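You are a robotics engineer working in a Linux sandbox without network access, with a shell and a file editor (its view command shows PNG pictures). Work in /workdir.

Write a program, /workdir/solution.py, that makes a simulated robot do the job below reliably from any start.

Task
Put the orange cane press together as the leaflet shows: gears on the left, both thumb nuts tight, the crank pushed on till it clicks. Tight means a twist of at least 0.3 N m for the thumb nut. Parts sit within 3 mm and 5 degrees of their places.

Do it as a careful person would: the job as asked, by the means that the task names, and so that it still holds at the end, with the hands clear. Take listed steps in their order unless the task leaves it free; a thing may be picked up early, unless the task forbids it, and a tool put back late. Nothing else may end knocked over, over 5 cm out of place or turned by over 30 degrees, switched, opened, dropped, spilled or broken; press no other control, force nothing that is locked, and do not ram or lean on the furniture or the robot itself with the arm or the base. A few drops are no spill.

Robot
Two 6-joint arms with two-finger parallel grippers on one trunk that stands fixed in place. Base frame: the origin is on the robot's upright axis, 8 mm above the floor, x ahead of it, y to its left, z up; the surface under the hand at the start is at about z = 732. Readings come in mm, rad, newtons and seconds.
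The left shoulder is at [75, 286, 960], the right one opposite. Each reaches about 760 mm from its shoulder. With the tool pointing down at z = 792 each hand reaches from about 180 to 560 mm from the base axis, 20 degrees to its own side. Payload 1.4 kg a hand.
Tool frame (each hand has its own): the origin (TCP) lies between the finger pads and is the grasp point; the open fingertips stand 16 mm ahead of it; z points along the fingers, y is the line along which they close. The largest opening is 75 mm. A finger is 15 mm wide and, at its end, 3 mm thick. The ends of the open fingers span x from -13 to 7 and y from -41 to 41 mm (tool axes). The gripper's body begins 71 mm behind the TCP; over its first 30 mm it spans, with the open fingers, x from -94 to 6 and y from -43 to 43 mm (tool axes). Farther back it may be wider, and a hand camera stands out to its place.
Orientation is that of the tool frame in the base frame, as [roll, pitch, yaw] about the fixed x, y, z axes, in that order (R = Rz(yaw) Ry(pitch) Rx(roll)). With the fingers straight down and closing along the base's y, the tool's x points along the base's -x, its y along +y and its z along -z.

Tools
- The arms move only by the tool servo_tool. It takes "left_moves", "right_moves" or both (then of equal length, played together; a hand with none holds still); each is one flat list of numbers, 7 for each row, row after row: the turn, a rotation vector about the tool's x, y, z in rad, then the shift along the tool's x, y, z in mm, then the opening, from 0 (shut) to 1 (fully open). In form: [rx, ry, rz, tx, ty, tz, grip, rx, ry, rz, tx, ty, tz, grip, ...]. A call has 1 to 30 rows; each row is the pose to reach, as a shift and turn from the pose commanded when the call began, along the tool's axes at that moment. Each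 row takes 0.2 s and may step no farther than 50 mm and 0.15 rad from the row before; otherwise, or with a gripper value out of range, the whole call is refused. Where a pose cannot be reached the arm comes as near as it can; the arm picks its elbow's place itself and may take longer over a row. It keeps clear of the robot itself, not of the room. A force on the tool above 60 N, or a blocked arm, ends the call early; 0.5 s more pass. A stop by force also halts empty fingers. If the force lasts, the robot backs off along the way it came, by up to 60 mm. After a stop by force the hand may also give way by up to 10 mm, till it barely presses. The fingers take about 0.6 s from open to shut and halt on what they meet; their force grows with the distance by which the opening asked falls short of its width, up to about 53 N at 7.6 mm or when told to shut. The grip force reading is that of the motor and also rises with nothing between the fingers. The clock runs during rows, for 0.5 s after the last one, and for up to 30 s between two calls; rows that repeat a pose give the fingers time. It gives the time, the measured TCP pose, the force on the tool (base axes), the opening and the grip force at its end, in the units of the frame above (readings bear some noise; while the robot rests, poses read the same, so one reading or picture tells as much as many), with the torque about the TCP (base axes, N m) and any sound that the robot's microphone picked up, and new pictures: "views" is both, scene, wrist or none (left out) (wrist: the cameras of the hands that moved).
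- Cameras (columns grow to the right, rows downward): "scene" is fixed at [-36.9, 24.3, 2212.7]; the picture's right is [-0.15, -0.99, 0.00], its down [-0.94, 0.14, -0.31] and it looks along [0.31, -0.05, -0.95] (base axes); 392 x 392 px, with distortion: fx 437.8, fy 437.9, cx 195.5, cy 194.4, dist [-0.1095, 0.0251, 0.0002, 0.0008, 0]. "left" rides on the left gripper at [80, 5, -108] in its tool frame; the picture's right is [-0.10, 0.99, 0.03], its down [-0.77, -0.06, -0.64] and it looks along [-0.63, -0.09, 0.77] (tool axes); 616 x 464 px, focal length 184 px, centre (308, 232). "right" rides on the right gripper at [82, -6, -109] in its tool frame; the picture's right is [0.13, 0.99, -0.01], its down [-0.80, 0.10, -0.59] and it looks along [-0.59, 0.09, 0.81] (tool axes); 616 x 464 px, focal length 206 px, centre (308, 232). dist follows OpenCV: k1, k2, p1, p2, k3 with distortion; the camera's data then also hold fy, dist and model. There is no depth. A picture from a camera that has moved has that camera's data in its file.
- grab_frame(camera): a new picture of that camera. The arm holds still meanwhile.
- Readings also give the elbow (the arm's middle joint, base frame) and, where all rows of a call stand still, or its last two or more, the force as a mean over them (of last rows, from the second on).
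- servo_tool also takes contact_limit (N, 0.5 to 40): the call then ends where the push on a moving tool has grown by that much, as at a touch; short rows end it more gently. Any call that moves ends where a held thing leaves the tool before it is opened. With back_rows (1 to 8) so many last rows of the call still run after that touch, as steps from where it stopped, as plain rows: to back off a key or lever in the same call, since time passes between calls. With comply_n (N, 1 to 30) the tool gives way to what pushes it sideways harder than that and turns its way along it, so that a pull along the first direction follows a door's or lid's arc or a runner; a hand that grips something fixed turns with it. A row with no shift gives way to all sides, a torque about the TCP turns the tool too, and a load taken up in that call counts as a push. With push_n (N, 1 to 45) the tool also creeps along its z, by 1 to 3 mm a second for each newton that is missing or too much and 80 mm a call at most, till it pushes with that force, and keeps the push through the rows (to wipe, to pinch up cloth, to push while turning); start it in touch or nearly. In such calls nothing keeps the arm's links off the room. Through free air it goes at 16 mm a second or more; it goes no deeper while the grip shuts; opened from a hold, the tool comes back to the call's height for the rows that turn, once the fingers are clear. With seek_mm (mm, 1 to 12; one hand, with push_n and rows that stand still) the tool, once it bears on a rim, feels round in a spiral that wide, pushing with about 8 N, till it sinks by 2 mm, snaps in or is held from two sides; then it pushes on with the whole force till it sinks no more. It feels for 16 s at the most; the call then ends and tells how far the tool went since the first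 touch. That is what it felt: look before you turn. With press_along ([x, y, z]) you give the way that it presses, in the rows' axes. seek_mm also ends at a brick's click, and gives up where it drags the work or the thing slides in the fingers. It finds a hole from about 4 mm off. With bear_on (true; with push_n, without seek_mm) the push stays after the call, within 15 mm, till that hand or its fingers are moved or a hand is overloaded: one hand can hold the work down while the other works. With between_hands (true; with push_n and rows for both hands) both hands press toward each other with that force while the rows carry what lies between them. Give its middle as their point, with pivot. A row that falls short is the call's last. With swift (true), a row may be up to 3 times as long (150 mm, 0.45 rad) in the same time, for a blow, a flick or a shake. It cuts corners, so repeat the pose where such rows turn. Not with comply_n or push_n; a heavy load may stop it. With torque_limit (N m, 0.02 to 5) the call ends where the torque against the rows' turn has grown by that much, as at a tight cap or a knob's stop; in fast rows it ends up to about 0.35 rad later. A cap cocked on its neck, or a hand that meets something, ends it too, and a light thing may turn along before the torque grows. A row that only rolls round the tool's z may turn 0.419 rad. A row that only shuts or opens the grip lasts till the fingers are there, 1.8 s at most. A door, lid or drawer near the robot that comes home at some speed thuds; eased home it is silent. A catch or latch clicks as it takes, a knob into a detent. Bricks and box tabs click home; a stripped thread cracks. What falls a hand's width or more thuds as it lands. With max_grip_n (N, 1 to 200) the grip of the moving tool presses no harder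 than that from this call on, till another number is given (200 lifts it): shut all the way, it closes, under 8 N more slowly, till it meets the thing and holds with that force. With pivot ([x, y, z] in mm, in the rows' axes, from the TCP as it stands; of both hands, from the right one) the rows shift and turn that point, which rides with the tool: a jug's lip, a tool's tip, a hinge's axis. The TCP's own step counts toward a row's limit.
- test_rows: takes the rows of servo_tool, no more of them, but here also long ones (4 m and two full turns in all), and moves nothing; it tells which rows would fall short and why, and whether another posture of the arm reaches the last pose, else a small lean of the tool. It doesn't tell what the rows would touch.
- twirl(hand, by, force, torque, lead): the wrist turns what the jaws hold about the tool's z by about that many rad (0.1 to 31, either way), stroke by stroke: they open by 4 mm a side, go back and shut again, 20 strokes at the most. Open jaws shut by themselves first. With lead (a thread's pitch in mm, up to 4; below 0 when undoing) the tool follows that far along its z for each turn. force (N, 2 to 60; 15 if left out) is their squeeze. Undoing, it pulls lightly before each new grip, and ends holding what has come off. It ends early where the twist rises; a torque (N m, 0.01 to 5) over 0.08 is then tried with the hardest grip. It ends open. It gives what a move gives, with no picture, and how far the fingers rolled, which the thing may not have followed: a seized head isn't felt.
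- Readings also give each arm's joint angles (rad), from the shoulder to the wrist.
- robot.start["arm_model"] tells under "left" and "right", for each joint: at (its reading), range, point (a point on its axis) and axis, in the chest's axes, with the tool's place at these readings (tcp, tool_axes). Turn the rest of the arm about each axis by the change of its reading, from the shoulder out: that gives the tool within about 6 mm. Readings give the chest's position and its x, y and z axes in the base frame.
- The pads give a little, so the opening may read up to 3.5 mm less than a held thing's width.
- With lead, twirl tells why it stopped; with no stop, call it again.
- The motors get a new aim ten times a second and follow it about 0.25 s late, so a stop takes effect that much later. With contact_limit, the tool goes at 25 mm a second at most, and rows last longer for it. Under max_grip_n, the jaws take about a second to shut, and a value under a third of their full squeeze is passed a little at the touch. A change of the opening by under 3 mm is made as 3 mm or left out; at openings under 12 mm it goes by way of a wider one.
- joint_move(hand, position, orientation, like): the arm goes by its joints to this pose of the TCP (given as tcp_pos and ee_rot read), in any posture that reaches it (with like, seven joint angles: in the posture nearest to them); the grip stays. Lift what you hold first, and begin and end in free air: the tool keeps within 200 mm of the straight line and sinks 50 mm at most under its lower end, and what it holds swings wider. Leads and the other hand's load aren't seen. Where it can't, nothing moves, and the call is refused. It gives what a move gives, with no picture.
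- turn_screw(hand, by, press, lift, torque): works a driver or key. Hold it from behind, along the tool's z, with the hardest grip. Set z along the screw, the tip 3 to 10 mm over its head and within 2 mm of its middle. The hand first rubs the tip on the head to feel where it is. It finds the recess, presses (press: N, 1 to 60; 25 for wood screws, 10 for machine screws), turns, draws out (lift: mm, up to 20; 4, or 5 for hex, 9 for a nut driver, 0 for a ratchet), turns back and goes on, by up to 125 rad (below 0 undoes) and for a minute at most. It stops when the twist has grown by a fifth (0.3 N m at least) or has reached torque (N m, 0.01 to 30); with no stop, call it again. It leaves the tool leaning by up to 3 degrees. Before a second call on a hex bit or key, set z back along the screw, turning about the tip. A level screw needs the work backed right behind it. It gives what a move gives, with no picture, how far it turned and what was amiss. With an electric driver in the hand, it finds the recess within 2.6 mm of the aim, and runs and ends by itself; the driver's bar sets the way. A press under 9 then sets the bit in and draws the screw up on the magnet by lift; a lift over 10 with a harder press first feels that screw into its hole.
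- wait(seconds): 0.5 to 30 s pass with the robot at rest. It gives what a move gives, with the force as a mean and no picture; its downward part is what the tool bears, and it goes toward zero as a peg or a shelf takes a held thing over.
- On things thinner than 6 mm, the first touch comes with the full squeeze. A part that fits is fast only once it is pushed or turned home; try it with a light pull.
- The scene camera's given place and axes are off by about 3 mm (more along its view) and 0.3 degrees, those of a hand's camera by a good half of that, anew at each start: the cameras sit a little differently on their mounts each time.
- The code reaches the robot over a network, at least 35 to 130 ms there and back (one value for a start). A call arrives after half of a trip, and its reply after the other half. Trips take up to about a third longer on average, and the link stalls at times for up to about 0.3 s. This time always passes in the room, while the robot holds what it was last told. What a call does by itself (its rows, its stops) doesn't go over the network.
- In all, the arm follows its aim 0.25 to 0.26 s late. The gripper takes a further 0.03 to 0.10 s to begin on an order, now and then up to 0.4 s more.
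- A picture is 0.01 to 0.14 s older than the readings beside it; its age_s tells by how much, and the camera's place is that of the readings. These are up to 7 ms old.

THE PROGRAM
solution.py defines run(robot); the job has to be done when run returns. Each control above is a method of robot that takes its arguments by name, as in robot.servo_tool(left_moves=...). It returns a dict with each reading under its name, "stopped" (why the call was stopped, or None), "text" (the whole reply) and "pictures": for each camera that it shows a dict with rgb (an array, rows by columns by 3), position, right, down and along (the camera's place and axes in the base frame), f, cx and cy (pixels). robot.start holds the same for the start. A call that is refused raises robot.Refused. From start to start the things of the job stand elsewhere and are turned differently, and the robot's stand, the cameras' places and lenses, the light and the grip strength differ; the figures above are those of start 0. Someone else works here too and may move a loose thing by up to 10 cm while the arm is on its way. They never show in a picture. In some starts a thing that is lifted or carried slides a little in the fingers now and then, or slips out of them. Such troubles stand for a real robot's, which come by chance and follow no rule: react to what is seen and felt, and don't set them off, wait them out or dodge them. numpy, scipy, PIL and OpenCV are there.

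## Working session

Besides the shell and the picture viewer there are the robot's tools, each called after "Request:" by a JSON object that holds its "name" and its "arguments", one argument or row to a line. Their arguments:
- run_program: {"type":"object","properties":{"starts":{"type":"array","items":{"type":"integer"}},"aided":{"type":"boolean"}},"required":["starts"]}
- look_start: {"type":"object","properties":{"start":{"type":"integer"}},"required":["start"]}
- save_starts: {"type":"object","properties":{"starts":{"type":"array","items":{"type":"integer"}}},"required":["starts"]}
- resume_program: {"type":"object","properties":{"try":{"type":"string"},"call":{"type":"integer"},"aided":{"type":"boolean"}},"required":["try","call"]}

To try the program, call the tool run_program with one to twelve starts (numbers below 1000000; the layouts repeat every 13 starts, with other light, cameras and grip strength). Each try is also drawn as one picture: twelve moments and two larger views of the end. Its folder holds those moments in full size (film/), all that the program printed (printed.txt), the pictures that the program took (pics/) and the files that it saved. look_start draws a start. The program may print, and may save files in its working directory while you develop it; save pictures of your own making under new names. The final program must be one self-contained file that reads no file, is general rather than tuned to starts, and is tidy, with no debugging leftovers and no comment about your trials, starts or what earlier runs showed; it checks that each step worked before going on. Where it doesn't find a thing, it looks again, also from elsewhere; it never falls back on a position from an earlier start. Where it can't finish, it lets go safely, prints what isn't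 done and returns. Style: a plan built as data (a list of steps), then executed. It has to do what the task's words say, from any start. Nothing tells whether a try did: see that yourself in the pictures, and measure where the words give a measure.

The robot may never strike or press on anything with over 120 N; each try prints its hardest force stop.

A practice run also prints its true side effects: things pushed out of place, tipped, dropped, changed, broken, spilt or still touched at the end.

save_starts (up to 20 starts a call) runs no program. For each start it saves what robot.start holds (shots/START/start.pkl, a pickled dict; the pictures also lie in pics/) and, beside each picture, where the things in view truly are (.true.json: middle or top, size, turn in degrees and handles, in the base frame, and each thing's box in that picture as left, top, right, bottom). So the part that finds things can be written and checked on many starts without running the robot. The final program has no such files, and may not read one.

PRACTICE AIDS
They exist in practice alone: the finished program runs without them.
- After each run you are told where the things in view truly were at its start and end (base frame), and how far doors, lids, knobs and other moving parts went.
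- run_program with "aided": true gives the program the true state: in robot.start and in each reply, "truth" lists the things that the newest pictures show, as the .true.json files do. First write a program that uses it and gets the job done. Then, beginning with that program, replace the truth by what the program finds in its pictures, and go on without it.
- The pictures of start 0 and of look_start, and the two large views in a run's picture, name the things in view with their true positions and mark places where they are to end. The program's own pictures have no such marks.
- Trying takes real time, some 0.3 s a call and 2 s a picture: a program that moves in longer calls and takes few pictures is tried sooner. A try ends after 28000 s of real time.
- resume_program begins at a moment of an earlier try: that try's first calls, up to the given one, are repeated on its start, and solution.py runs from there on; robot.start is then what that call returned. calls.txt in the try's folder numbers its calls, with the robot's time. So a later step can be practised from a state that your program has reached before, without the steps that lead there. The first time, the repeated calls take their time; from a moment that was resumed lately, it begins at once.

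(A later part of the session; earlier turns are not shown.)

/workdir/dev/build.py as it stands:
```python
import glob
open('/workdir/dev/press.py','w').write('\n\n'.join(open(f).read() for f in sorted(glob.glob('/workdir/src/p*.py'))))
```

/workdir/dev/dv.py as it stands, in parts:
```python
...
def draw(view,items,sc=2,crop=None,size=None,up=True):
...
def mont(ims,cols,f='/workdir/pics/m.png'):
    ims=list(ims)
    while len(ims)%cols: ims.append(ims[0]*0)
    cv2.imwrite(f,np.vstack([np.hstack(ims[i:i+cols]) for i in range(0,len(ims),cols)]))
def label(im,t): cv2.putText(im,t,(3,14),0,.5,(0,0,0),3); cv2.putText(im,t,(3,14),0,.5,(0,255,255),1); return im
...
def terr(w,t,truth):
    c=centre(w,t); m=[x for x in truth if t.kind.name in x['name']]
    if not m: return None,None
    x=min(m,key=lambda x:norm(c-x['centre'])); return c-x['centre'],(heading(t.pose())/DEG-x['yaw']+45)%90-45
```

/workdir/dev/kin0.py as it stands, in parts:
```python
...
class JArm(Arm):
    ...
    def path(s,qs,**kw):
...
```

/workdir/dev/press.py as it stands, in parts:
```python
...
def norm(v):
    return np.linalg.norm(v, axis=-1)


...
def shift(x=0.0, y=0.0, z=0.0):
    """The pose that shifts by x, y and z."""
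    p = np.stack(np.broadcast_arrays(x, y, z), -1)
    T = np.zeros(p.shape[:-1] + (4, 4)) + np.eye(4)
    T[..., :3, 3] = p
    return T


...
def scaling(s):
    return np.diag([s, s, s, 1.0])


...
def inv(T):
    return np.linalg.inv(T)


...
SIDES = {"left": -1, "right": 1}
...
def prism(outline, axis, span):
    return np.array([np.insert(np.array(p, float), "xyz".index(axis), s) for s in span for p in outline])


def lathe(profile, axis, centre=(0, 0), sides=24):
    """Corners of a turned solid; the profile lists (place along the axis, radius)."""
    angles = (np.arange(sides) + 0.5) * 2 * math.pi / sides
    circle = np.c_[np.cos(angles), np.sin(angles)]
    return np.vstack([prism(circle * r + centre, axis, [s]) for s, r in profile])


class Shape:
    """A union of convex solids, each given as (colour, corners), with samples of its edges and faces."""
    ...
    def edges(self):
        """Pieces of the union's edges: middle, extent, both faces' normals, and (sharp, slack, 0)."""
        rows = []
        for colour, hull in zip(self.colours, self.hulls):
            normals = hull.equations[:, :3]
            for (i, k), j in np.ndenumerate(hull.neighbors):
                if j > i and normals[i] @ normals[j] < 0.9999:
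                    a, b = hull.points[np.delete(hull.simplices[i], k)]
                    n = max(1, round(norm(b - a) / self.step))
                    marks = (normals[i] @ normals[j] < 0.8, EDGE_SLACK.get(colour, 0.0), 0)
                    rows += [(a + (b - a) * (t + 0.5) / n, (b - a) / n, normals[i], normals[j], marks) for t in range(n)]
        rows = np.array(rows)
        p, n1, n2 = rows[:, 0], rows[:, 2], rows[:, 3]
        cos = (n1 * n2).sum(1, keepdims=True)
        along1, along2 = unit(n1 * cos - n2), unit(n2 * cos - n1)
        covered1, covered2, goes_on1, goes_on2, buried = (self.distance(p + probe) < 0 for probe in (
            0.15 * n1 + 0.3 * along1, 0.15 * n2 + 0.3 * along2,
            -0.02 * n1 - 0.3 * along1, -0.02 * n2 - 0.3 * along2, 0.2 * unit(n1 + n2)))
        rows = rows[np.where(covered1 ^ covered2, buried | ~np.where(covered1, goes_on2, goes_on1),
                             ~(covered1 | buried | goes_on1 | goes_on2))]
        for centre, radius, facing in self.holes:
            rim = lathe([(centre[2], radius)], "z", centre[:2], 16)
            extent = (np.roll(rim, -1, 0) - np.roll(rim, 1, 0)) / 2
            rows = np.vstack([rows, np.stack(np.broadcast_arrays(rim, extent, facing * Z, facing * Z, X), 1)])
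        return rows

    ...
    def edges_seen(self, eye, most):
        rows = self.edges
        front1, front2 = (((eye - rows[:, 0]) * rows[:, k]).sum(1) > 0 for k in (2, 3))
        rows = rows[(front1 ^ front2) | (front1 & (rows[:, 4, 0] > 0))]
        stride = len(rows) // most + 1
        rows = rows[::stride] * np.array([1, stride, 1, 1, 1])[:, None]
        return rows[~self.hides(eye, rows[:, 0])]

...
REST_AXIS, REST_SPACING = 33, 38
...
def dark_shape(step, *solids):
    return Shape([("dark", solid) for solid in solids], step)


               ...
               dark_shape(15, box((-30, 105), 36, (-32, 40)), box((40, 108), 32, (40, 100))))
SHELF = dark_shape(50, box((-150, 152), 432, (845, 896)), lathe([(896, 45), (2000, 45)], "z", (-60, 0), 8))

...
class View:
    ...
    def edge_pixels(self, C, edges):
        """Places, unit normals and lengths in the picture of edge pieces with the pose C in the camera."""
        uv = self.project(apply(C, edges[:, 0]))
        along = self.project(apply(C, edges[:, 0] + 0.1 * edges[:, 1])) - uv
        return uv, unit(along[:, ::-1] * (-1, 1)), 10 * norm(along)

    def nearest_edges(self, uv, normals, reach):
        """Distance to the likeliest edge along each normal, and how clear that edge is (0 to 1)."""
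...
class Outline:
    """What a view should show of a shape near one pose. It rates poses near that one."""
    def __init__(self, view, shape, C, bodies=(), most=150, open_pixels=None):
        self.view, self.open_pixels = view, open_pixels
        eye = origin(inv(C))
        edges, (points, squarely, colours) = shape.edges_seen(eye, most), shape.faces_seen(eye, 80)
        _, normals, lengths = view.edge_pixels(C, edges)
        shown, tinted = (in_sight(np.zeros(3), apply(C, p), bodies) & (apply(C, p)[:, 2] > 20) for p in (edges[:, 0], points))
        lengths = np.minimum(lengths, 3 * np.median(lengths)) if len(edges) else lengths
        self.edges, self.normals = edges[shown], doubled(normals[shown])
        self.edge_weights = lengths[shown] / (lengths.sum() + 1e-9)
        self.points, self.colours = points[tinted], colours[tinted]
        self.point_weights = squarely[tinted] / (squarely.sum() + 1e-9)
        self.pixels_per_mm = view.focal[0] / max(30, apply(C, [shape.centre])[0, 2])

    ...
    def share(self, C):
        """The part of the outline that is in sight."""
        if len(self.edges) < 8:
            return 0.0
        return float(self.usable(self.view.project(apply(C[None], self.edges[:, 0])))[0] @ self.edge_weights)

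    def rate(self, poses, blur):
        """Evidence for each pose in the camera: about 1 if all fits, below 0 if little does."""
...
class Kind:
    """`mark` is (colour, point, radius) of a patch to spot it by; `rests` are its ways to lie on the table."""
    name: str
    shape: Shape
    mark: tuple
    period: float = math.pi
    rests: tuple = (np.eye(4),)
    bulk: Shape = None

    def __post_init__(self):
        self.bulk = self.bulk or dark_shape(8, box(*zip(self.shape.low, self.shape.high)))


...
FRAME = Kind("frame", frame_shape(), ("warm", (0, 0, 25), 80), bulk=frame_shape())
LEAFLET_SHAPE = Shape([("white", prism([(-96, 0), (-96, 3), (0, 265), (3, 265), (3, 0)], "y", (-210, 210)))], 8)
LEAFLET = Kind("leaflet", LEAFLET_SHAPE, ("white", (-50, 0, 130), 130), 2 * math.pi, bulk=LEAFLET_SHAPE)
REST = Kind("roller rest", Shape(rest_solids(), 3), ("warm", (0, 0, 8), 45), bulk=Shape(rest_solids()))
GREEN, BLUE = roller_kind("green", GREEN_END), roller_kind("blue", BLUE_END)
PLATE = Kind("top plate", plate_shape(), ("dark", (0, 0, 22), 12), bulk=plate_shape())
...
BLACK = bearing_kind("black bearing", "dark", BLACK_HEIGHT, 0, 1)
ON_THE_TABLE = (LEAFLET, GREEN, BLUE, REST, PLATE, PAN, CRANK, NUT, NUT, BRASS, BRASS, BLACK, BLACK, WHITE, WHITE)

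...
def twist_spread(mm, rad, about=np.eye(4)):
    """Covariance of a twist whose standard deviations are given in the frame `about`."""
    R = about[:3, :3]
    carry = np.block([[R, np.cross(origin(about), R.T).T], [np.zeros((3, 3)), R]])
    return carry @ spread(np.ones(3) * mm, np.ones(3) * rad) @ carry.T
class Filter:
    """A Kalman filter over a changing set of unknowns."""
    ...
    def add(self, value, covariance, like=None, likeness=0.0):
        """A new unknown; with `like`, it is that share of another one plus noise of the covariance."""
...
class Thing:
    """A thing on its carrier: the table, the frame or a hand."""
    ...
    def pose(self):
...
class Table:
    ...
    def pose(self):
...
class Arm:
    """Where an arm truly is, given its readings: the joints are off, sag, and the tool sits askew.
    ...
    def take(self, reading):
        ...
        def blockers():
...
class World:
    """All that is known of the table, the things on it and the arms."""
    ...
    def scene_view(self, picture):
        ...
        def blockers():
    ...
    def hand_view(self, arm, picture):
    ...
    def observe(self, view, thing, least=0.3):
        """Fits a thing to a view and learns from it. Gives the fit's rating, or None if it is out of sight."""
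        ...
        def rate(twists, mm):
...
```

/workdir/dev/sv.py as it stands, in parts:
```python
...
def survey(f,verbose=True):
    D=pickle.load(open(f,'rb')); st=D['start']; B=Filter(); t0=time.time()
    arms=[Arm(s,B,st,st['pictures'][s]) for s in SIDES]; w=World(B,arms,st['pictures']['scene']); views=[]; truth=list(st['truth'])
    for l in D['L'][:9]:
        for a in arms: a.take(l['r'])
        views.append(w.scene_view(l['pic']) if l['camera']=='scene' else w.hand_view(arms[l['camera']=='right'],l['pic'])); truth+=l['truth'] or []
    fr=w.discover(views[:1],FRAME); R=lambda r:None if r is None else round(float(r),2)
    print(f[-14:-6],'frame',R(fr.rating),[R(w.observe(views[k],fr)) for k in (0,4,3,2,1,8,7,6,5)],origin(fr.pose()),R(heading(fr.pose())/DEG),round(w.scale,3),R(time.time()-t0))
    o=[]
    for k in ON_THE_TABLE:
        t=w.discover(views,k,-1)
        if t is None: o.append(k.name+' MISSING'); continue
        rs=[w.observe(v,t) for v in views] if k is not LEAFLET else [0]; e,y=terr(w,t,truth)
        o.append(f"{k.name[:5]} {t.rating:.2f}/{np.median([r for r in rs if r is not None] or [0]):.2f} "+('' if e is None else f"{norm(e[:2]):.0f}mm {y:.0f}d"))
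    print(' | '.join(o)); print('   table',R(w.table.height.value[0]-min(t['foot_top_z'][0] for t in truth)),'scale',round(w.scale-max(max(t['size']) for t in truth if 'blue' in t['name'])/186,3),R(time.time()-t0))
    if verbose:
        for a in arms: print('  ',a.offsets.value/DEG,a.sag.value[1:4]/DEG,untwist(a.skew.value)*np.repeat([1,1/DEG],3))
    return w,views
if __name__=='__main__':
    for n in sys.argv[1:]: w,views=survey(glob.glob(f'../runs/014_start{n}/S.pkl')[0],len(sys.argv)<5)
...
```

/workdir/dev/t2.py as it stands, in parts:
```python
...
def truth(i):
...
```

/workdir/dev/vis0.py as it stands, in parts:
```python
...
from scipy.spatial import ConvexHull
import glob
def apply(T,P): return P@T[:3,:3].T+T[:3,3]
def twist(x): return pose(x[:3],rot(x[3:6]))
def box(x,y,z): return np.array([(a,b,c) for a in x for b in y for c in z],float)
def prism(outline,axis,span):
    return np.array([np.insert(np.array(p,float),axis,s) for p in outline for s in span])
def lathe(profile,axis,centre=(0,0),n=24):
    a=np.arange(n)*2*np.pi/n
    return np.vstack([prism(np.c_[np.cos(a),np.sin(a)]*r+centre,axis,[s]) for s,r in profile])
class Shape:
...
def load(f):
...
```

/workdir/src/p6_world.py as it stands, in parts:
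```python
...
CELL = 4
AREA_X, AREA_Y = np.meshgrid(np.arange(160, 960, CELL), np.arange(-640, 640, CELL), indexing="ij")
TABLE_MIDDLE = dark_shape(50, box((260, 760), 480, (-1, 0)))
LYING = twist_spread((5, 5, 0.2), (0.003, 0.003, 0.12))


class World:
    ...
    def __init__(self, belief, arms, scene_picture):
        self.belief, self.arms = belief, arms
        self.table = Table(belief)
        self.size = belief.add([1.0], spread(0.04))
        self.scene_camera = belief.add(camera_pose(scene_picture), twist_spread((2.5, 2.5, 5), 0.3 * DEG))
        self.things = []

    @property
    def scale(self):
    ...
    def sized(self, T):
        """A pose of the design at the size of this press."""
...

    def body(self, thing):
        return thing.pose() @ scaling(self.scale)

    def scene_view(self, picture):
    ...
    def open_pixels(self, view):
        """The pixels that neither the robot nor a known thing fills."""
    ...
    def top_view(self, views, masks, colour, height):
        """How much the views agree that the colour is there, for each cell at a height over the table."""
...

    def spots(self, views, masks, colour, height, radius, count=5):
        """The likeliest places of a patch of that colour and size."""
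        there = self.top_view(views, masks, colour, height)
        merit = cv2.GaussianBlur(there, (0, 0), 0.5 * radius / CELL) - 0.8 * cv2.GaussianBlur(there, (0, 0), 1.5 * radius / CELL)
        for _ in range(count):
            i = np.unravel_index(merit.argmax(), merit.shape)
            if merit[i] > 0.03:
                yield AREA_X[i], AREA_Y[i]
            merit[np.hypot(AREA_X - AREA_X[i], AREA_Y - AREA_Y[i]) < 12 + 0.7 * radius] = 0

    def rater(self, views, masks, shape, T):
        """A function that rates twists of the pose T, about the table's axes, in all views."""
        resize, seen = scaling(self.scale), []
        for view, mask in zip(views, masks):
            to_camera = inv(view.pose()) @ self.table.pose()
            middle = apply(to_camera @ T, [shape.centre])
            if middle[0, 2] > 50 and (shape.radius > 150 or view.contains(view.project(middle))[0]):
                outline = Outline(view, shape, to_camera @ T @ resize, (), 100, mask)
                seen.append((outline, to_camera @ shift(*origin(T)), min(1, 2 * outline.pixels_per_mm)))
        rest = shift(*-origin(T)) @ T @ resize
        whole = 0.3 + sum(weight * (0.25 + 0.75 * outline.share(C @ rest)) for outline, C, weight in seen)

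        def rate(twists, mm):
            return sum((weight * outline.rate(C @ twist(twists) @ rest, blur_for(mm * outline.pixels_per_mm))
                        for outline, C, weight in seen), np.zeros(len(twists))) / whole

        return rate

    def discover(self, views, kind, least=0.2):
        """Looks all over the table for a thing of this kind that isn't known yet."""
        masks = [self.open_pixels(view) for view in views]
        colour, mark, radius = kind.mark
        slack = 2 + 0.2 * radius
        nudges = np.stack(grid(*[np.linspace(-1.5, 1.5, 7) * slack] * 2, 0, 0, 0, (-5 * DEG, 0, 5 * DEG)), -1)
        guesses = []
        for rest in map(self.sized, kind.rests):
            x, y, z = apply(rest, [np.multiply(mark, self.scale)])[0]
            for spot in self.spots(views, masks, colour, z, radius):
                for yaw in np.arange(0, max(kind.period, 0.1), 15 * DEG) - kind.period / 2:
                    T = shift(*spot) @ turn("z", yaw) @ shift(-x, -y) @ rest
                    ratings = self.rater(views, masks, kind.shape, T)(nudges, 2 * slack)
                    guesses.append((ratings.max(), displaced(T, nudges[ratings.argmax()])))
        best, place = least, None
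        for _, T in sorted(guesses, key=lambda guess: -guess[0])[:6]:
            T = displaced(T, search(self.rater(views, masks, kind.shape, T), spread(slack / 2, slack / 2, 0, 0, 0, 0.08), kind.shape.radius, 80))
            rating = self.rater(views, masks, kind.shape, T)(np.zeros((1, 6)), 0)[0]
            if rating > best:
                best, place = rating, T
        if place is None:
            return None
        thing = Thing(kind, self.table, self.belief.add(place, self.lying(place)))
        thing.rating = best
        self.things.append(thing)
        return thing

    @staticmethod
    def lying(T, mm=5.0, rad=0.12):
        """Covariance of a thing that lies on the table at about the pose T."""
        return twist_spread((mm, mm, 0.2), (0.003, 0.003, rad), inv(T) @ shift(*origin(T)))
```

View /workdir/start0/pics/000_scene.png

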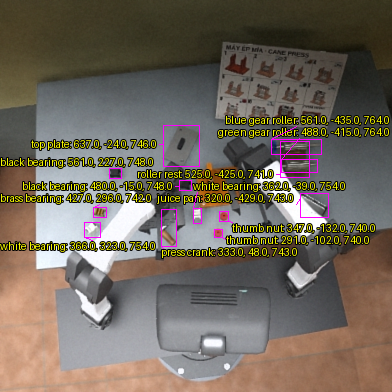

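```bash
cd /workdir && python3 - <<'E'
import re
def sub(f,a,b):
    s=open(f).read(); assert s.count(a)==1,(f,a,s.count(a)); open(f,'w').write(s.replace(a,b))
open('dev/ed.py','w').write('''import glob
def sub(k,a,b):
    f=glob.glob(f'/workdir/src/p{k}_*.py')[0] if len(str(k))==1 else k
    s=open(f).read(); assert s.count(a)==1,(f,a[:60],s.count(a)); open(f,'w').write(s.replace(a,b))
def cut(k,a,b,new):
    "replace from the start of a up to (not including) b"
    f=glob.glob(f'/workdir/src/p{k}_*.py')[0] if len(str(k))==1 else k
    s=open(f).read(); assert s.count(a)==1,(f,a[:60],s.count(a)); i=s.index(a); j=s.index(b,i+1) if b else len(s); open(f,'w').write(s[:i]+new+s[j:])
''')
import sys; sys.path.insert(0,'dev')
from ed import *
sub(2,'box((-150, 152), 432, (845, 896)), lathe([(896, 45)','box((-140, 162), 434, (820, 862)), lathe([(862, 45)')
sub(2,'''        rows = rows[(front1 ^ front2) | (front1 & (rows[:, 4, 0] > 0))]
''','''        rows[:, 4, 2] = np.where(front1 ^ front2, 1.0, 0.35)
        rows = rows[(front1 ^ front2) | (front1 & (rows[:, 4, 0] > 0))]
''')
sub(2,'''        rows = self.edges
''','''        rows = self.edges.copy()
''')
sub(2,'(sharp, slack, 0)."""','(sharp, slack, weight)."""')
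sub(3,'''        lengths = np.minimum(lengths, 3 * np.median(lengths)) if len(edges) else lengths
''','''        lengths = np.minimum(lengths, 3 * np.median(lengths)) * edges[:, 4, 2] if len(edges) else lengths
''')
cut(4,'LEAFLET_SHAPE = ','REST = ','''LEAFLET = Kind("leaflet", Shape([("steel", prism([(-95, 0), (-93, 0), (55, 265), (53, 265)], "y", (-210, 210)))], 8),
               ("other", (-20, 0, 130), 150), 2 * math.pi, bulk=dark_shape(20, prism([(-97, 0), (53, 270), (97, 0)], "y", (-215, 215))), scaled=False)
''')
sub(4,'''    bulk: Shape = None
''','''    bulk: Shape = None
    scaled: bool = True
''')
E
cd dev && python3 - <<'E'
import t2,numpy as np
for i in range(13):
    T=t2.truth(i); print(i,[(t['name'][:12],np.round(t['centre'][:2]).tolist(),round(t['yaw'])) for t in T if 'leaf' in t['name'] or 'rest' in t['name'] or 'gear' in t['name']], sorted(set(t['name'] for t in T if not any(k in t['name'] for k in('leaf','rest','gear','bearing','nut','pan','plate','crank')))))
E
```

```text
0 [('green gear r', [488.0, -415.0], -178), ('blue gear ro', [561.0, -435.0], 180), ('roller rest', [525.0, -425.0], -95)] []
1 [('green gear r', [510.0, -335.0], -98), ('blue gear ro', [585.0, -341.0], -116), ('roller rest', [547.0, -338.0], -84), ('press leafle', [838.0, -381.0], -70)] []
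2 [('green gear r', [534.0, -355.0], -161), ('blue gear ro', [605.0, -374.0], -160)] []
3 [('green gear r', [542.0, -333.0], -68), ('blue gear ro', [596.0, -289.0], -52), ('roller rest', [569.0, -311.0], -39), ('press leafle', [840.0, -264.0], -89)] []
4 [('green gear r', [361.0, -184.0], -90), ('blue gear ro', [432.0, -172.0], -104), ('roller rest', [396.0, -178.0], -70), ('press leafle', [684.0, -200.0], -85)] []
5 [('green gear r', [558.0, -261.0], -43), ('blue gear ro', [619.0, -219.0], -48), ('roller rest', [588.0, -240.0], -44), ('press leafle', [831.0, -233.0], -79)] []
6 [('green gear r', [672.0, -203.0], -48), ('blue gear ro', [733.0, -167.0], -50), ('roller rest', [702.0, -185.0], -49)] []
7 [('green gear r', [457.0, -378.0], 23), ('blue gear ro', [523.0, -362.0], 24)] []
8 [('green gear r', [474.0, -254.0], -71), ('blue gear ro', [546.0, -240.0], -68), ('roller rest', [510.0, -247.0], -68), ('press leafle', [749.0, -223.0], -98)] []
9 [('green gear r', [524.0, -278.0], -87), ('blue gear ro', [599.0, -283.0], -84)] []
10 [('green gear r', [561.0, -361.0], -111), ('blue gear ro', [627.0, -389.0], -102), ('roller rest', [594.0, -375.0], -101), ('press leafle', [789.0, -262.0], -85)] []
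11 [('green gear r', [525.0, -228.0], -89), ('blue gear ro', [601.0, -201.0], -142), ('roller rest', [561.0, -211.0], -55), ('press leafle', [843.0, -285.0], -81)] []
12 [('green gear r', [530.0, -293.0], -93), ('blue gear ro', [600.0, -310.0], -97), ('roller rest', [565.0, -301.0], -93)] []
```

```bash
cd /workdir/dev && python3 - <<'E'
from dv import *
ims=[]
for f in sorted(glob.glob('../runs/014_*/S.pkl')):
    D=pickle.load(open(f,'rb')); ims.append(label(D['L'][0]['pic']['rgb'][...,::-1].copy(),f[-9:-6]))
mont(ims,4)
E
```

```text
(no output)
```

View /workdir/pics/m.png

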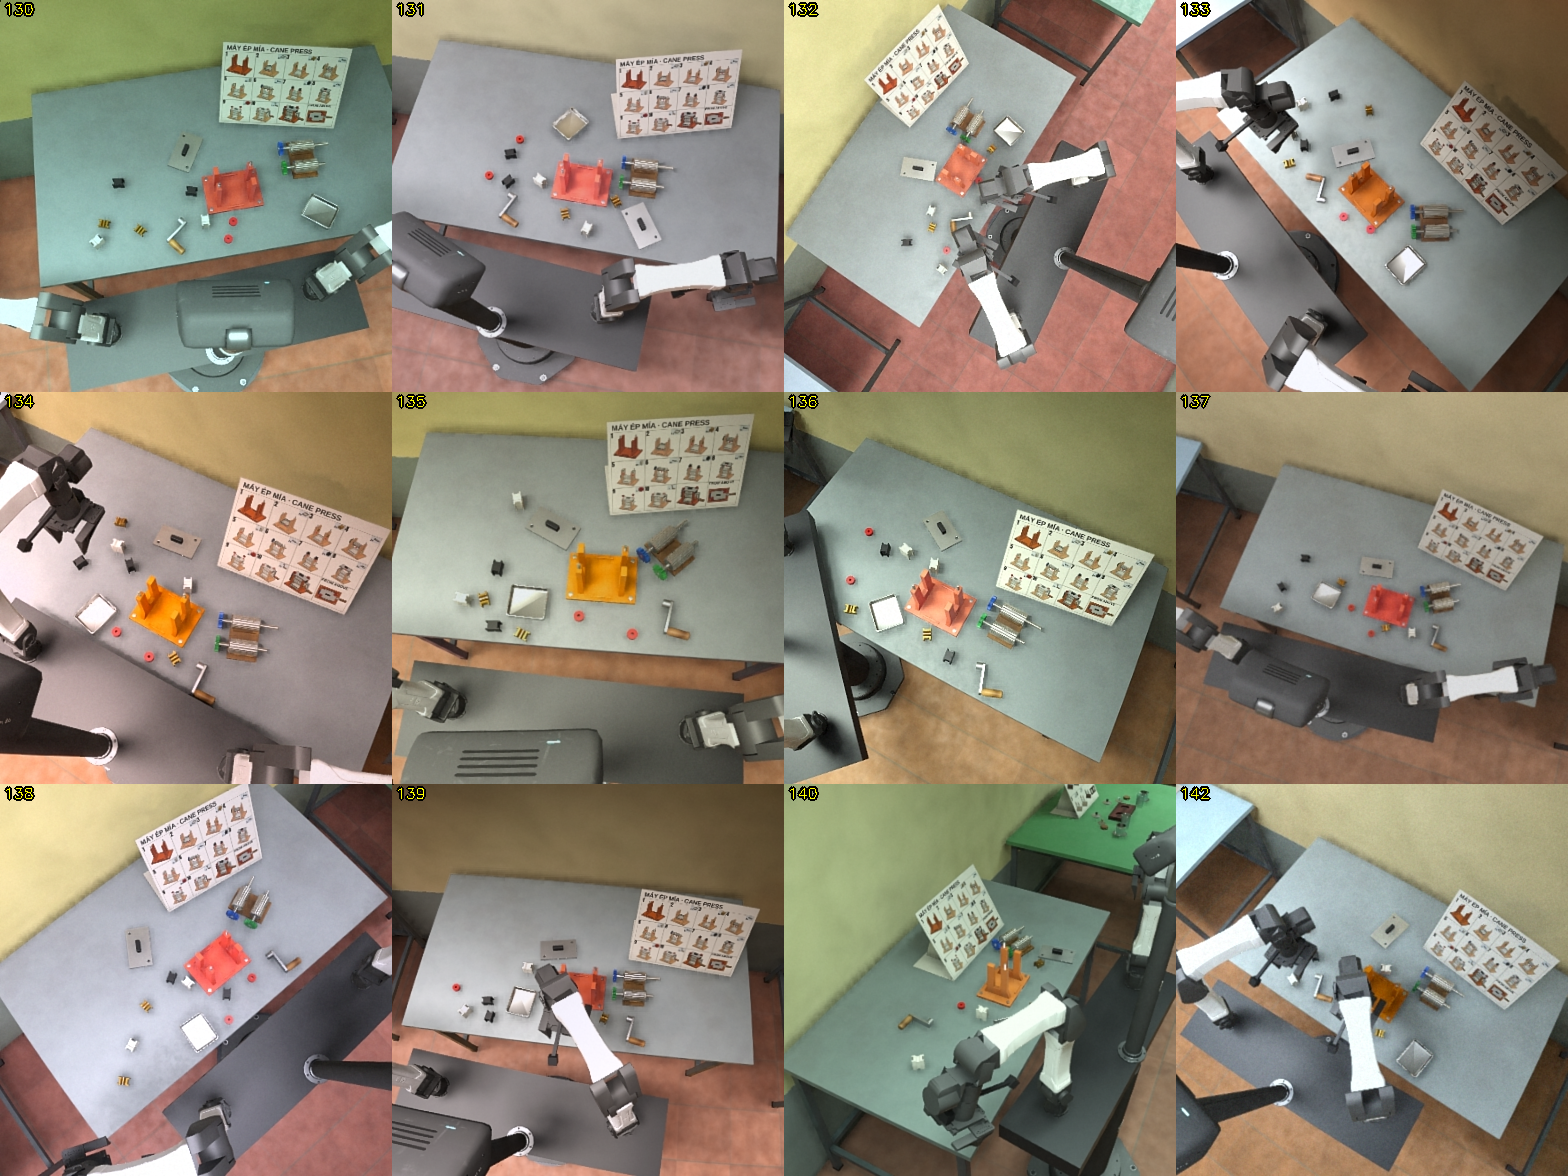

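```bash
cd /workdir/dev && python3 - <<'E'
from ed import *
sub(6,'''LYING = twist_spread((5, 5, 0.2), (0.003, 0.003, 0.12))
''','')
sub(6,'np.arange(160, 960, CELL), np.arange(-640, 640, CELL)','np.arange(120, 1040, CELL), np.arange(-700, 700, CELL)')
sub(6,'''        self.things = []
''','''        self.things = []
        self.table_top = np.ones(AREA_X.shape, np.uint8)
''')
sub(6,'''    def body(self, thing):
        return thing.pose() @ scaling(self.scale)
''','''    def resize(self, kind):
        return scaling(self.scale if kind.scaled else 1)

    def body(self, thing):
        return thing.pose() @ self.resize(thing.kind)
''')
sub(6,'''    def spots(self''','''    def find_table_top(self, views):
        """Takes the table top for the convex hull of the largest patch of its grey."""
        grey = self.top_view(views, [self.open_pixels(view) for view in views], "table", 0) > 0.45
        _, patches, sizes, _ = cv2.connectedComponentsWithStats(cv2.morphologyEx(grey.astype(np.uint8), cv2.MORPH_OPEN, np.ones((7, 7))))
        largest = (patches == 1 + sizes[1:, cv2.CC_STAT_AREA].argmax()).astype(np.uint8)
        self.table_top = cv2.fillConvexPoly(0 * largest, cv2.convexHull(cv2.findNonZero(largest)), 1)

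    def spots(self''')
sub(6,'''        for _ in range(count):
            i = np''','''        merit *= cv2.erode(self.table_top, np.ones((7, 7)))
        for _ in range(count):
            i = np''')
sub(6,'''    def rater(self, views, masks, shape, T):''','''    def rater(self, views, masks, kind, T):''')
sub(6,'''        resize, seen = scaling(self.scale), []''','''        shape, resize, seen = kind.shape, self.resize(kind), []''')
s=open('../src/p6_world.py').read().replace('self.rater(views, masks, kind.shape, T)','self.rater(views, masks, kind, T)'); open('../src/p6_world.py','w').write(s)
sub(6,'''    @staticmethod
    def lying''','''    def find(self, kind):
        return [thing for thing in self.things if thing.kind is kind]

    def find_rest(self, views):
        """The rollers hide most of their rest, so it is looked for beside each of them."""
        masks = [self.open_pixels(view) for view in views]
        places = [roller.place.value @ self.sized(shift(side * REST_SPACING, 0, -REST_AXIS))
                  for roller in self.find(GREEN) + self.find(BLUE) for side in (-1, 1)]
        if places:
            place = max(places, key=lambda T: self.rater(views, masks, REST, T)(np.zeros((1, 6)), 8)[0])
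            self.things.append(Thing(REST, self.table, self.belief.add(place, self.lying(place))))

    @staticmethod
    def lying''')
sub(4,'ON_THE_TABLE = (LEAFLET, GREEN, BLUE, REST, PLATE','ON_THE_TABLE = (LEAFLET, GREEN, BLUE, PLATE')
sub('sv.py','''    o=[]
''','''    o=[]; w.find_table_top(views)
''')
sub('sv.py','''        t=w.discover(views,k,-1)
''','''        if k is PLATE: w.find_rest(views); e,y=terr(w,w.things[-1],truth); o.append('rest '+('' if e is None else f"{norm(e[:2]):.0f}mm {y:.0f}d"))
        t=w.discover(views,k,-1)
''')
E
python3 build.py && (python3 sv.py 130 131 132 133 134 135 > /tmp/a.txt 2>&1 & python3 sv.py 136 137 138 139 140 142 > /tmp/b.txt 2>&1; wait; cat /tmp/a.txt /tmp/b.txt)
```

```text
start130 frame 0.25 [0.53, 0.55, 0.64, 0.87, None, 0.63, 0.55, 0.55, 0.72] [ 452.32 -162.98  728.04] -2.84 0.971 1.46
leafl -0.28/0.00 269mm 21d | green 0.17/0.12 18mm -10d | blue  0.14/0.12 13mm -5d | rest 14mm -0d | top p 0.34/0.42 11mm -1d | juice -0.07/-0.21 491mm 25d | crank 0.30/0.36 4mm 2d | thumb 0.59/0.80 8mm -37d | thumb 0.60/0.73 9mm -1d | brass -0.01/0.15 6mm -1d | brass 0.04/0.08 7mm -1d | black 0.45/0.48 10mm -1d | black 0.45/0.48 10mm -1d | white 0.07/0.02 7mm -1d | white 0.04/-0.01 425mm -2d
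   table -7.49 scale 0.004 22.33
Traceback (most recent call last):
  File "/workdir/dev/sv.py", line 22, in <module>
    for n in sys.argv[1:]: w,views=survey(glob.glob(f'../runs/014_start{n}/S.pkl')[0],len(sys.argv)<5)
                                   ~~~~~~^^^^^^^^^^^^^^^^^^^^^^^^^^^^^^^^^^^^^^^^^^^^^^^^^^^^^^^^^^^^^
  File "/workdir/dev/sv.py", line 9, in survey
    print(f[-14:-6],'frame',R(fr.rating),[R(w.observe(views[k],fr)) for k in (0,4,3,2,1,8,7,6,5)],origin(fr.pose()),R(heading(fr.pose())/DEG),round(w.scale,3),R(time.time()-t0))
                              ^^^^^^^^^
AttributeError: 'NoneType' object has no attribute 'rating'
start136 frame 0.29 [0.45, 0.78, 0.67, 0.7, 0.75, 0.64, 0.71, 0.61, 0.59] [508.93 -34.6  742.1 ] 42.75 1.03 1.44
leafl -0.04/0.00  | green 0.27/0.26 4mm -0d | blue  0.19/0.17 4mm 2d | rest 6mm 1d | top p 0.44/0.50 7mm -0d | juice -0.18/-0.18 459mm -41d | crank 0.11/0.18 2mm -10d | thumb 0.54/0.45 7mm 2d | thumb 0.50/0.44 7mm 41d | brass 0.24/0.37 4mm 0d | brass -0.02/0.12 6mm 1d | black 0.43/0.44 3mm 1d | black 0.42/0.39 7mm 1d | white 0.14/0.07 6mm -1d | white 0.06/0.02 5mm -1d
   table -6.26 scale 0.003 24.59
Traceback (most recent call last):
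  File "/workdir/dev/sv.py", line 22, in <module>
    for n in sys.argv[1:]: w,views=survey(glob.glob(f'../runs/014_start{n}/S.pkl')[0],len(sys.argv)<5)
                                   ~~~~~~^^^^^^^^^^^^^^^^^^^^^^^^^^^^^^^^^^^^^^^^^^^^^^^^^^^^^^^^^^^^^
  File "/workdir/dev/sv.py", line 9, in survey
    print(f[-14:-6],'frame',R(fr.rating),[R(w.observe(views[k],fr)) for k in (0,4,3,2,1,8,7,6,5)],origin(fr.pose()),R(heading(fr.pose())/DEG),round(w.scale,3),R(time.time()-t0))
                              ^^^^^^^^^
AttributeError: 'NoneType' object has no attribute 'rating'
```

```bash
cd /workdir/dev && cat > sv2.py <<'E'
from sv import *
w,views=survey(f'../runs/014_start{sys.argv[1]}/S.pkl')
ims=[draw(v,[(t.kind.shape,w.body(t),w.blockers(v,t)) for t in w.things],3 if v.distortion is not None else 2,size=(800,600)) for v in [views[k] for k in (0,2,5)]]
th=w.things; w.things=th[:1]
tv=w.top_view(views,[w.open_pixels(v) for v in views],'table',0); w.things=th
im=np.dstack([tv*255,tv*255,np.maximum(tv*255,w.table_top*100)]).astype(np.uint8)[::-1,::-1]
mont(ims+[cv2.resize(im,(800,600))],2)
E
python3 sv2.py 130
```

```text
start130 frame 0.25 [0.53, 0.55, 0.64, 0.87, None, 0.63, 0.55, 0.55, 0.72] [ 452.32 -162.98  728.04] -2.84 0.971 1.42
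leafl -0.28/0.00 269mm 21d | green 0.17/0.12 18mm -10d | blue  0.14/0.12 13mm -5d | rest 14mm -0d | top p 0.34/0.42 11mm -1d | juice -0.07/-0.21 491mm 25d | crank 0.30/0.36 4mm 2d | thumb 0.59/0.80 8mm -37d | thumb 0.60/0.73 9mm -1d | brass -0.01/0.15 6mm -1d | brass 0.04/0.08 7mm -1d | black 0.45/0.48 10mm -1d | black 0.45/0.48 10mm -1d | white 0.07/0.02 7mm -1d | white 0.04/-0.01 425mm -2d
   table -7.49 scale 0.004 21.31
   [ 1.18  0.11  0.21 -0.38  0.09 -0.74] [ 0.21 -0.    0.36] [-0.78  0.79  0.32 -0.35 -1.21 -0.24]
   [-1.02  0.5   0.25  1.54  0.64 -2.02] [0.42 0.15 0.84] [-0.1  -1.63 -1.64  0.83  0.35  0.48]
```

View /workdir/pics/m.png

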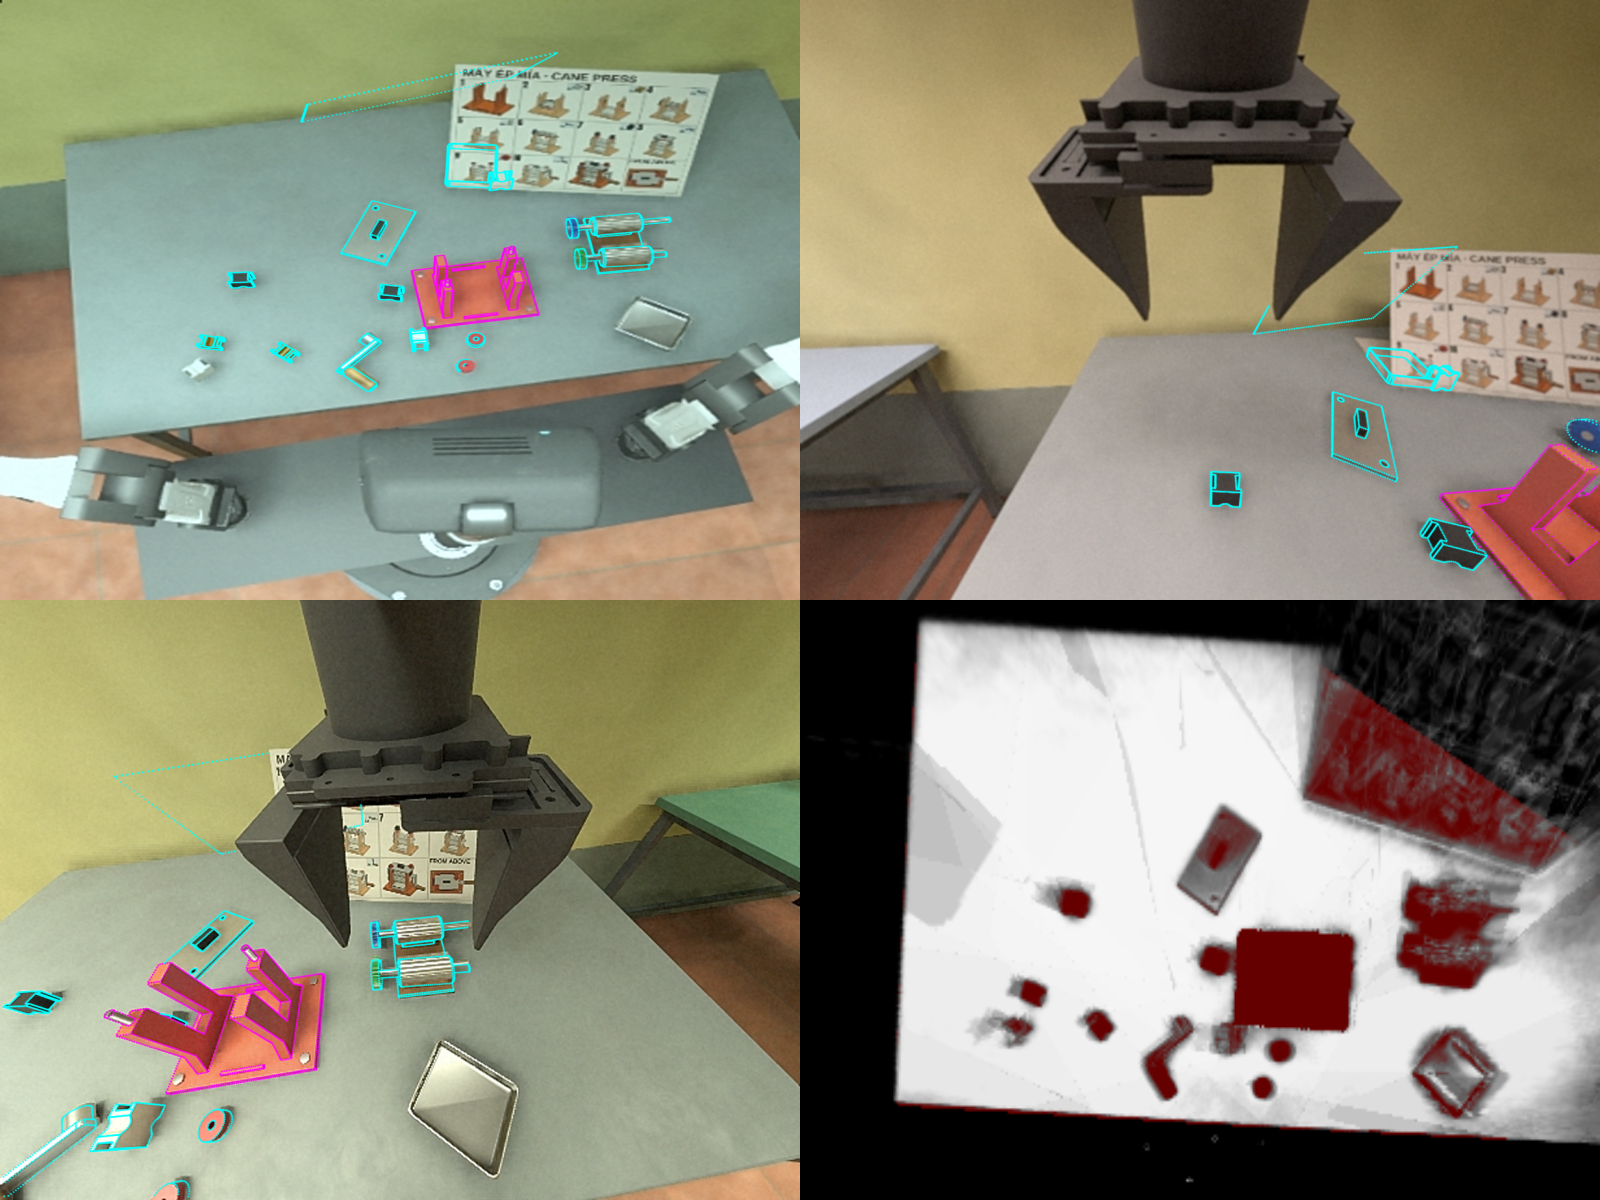

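```bash
cd /workdir/dev && cat > sv3.py <<'E'
from dv import *
from collections import defaultdict
def setup(n):
    D=pickle.load(open(f'../runs/014_start{n}/S.pkl','rb')); st=D['start']; B=Filter()
    arms=[Arm(s,B,st,st['pictures'][s]) for s in SIDES]; w=World(B,arms,st['pictures']['scene']); views=[]; truth=[]
    for l in D['L'][:9]:
        for a in arms: a.take(l['r'])
        views.append(w.scene_view(l['pic']) if l['camera']=='scene' else w.hand_view(arms[l['camera']=='right'],l['pic'])); truth+=l['truth'] or []
    fr=w.discover(views[:1],FRAME,-1); rs=[w.observe(views[k],fr) for k in (0,4,3,2,1,8,7,6,5)]
    print(n,round(fr.rating,2),np.array([np.nan if r is None else r for r in rs]))
    return w,views,list({(t['name'],tuple(np.round(t['centre'],-1))):t for t in truth}.values())
if __name__=='__main__':
  S=defaultdict(list)
  for n in sys.argv[1:]:
    w,views,truth=setup(n)
    for k in dict.fromkeys(ON_THE_TABLE[1:]):
        for t in truth:
            if k.name not in t['name']: continue
            mk=k.mark; k.mark=(mk[0],k.shape.centre,25); w.spots=lambda *a,t=t:[t['centre'][:2]]
            th=w.discover(views,k,-1); k.mark=mk
            for v in views: w.observe(v,th,0.0)
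            for v in views:
                C=inv(v.pose())@w.body(th); o=Outline(v,k.shape,C,[(b,inv(v.pose())@T,m) for b,T,m in w.blockers(v,th)],400); sh=o.share(C)
                if sh<0.7: continue
                a=o.rate(C[None],1)[0]/sh; o.point_weights*=0; e=o.rate(C[None],1)[0]/sh
                uv,nm,ln=v.edge_pixels(C,o.edges); off,cl=v.nearest_edges(uv,nm,1.5); g=(cl*np.exp(-(off/1.0)**2))@o.edge_weights/sh
                S[k.name].append((o.pixels_per_mm,e,a-e,g,th.rating,v.faint))
  for k,v in S.items():
    v=np.array(v); print(f'{k:18}',*[f'px/mm {a}-{b}: n={m.sum()} edge,col,near='+str(np.median(v[m,1:4],0)) for a,b in ((0,.35),(.35,.5),(.5,9)) for m in [(v[:,0]>a)&(v[:,0]<b)] if m.any()],np.unique(v[:,4]))
  print(np.percentile(v[:,5],[0,50,100]))
E
python3 sv3.py 130 131 135 136 137
```

```text
130 0.25 [0.53 0.55 0.64 0.87  nan 0.63 0.55 0.55 0.72]
131 0.17 [0.47 0.58 0.66 0.6   nan 0.66 0.62 0.74 0.75]
135 0.41 [0.74 0.7  0.73 0.87 0.85 0.83 0.82 0.97 1.02]
136 0.29 [0.45 0.78 0.67 0.7  0.75 0.64 0.71 0.61 0.59]
137 0.1 [0.41 0.59 0.69  nan  nan 0.71 0.73  nan 0.81]
green gear roller  px/mm 0-0.35: n=8 edge,col,near=[0.01 0.28 0.57] px/mm 0.35-0.5: n=3 edge,col,near=[0.02 0.27 0.59] px/mm 0.5-9: n=6 edge,col,near=[0.12 0.31 0.59] [0.17 0.27 0.27 0.28 0.34]
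blue gear roller   px/mm 0-0.35: n=8 edge,col,near=[-0.11  0.19  0.48] px/mm 0.35-0.5: n=9 edge,col,near=[-0.01  0.24  0.58] px/mm 0.5-9: n=6 edge,col,near=[0.09 0.31 0.51] [0.14 0.19 0.2  0.23 0.28]
top plate          px/mm 0-0.35: n=6 edge,col,near=[0.07 0.21 0.55] px/mm 0.35-0.5: n=21 edge,col,near=[0.33 0.27 0.74] px/mm 0.5-9: n=7 edge,col,near=[0.41 0.28 0.7 ] [0.31 0.35 0.43 0.6  0.62]
juice pan          px/mm 0-0.35: n=4 edge,col,near=[0.21 0.   0.56] px/mm 0.35-0.5: n=12 edge,col,near=[0.07 0.   0.48] px/mm 0.5-9: n=11 edge,col,near=[0.18 0.   0.56] [-0.01  0.05  0.12  0.19  0.22]
crank              px/mm 0-0.35: n=8 edge,col,near=[0.1  0.14 0.65] px/mm 0.35-0.5: n=5 edge,col,near=[0.15 0.22 0.74] px/mm 0.5-9: n=8 edge,col,near=[0.31 0.26 0.71] [0.14 0.3  0.34 0.43 0.48]
thumb nut          px/mm 0-0.35: n=10 edge,col,near=[0.36 0.17 0.79] px/mm 0.35-0.5: n=13 edge,col,near=[0.28 0.21 0.54] px/mm 0.5-9: n=27 edge,col,near=[0.45 0.25 0.62] [0.43 0.46 0.5  0.56 0.58 0.6  0.61 0.68 0.72 0.76]
brass bearing      px/mm 0-0.35: n=11 edge,col,near=[-0.14  0.07  0.6 ] px/mm 0.35-0.5: n=11 edge,col,near=[0.   0.12 0.7 ] px/mm 0.5-9: n=30 edge,col,near=[0.14 0.2  0.73] [-0.02  0.06  0.07  0.08  0.1   0.2   0.28  0.28  0.3   0.35]
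black bearing      px/mm 0-0.35: n=11 edge,col,near=[0.04 0.26 0.77] px/mm 0.35-0.5: n=18 edge,col,near=[0.11 0.29 0.66] px/mm 0.5-9: n=32 edge,col,near=[0.29 0.32 0.78] [0.29 0.4  0.43 0.45 0.46 0.47 0.47 0.5  0.51 0.52]
white bearing      px/mm 0-0.35: n=12 edge,col,near=[-0.19  0.09  0.46] px/mm 0.35-0.5: n=12 edge,col,near=[-0.11  0.06  0.47] px/mm 0.5-9: n=27 edge,col,near=[0.06 0.11 0.6 ] [-0.23 -0.09 -0.06 -0.05  0.06  0.08  0.13  0.13  0.13  0.14]
[3.44 4.65 5.94]
```

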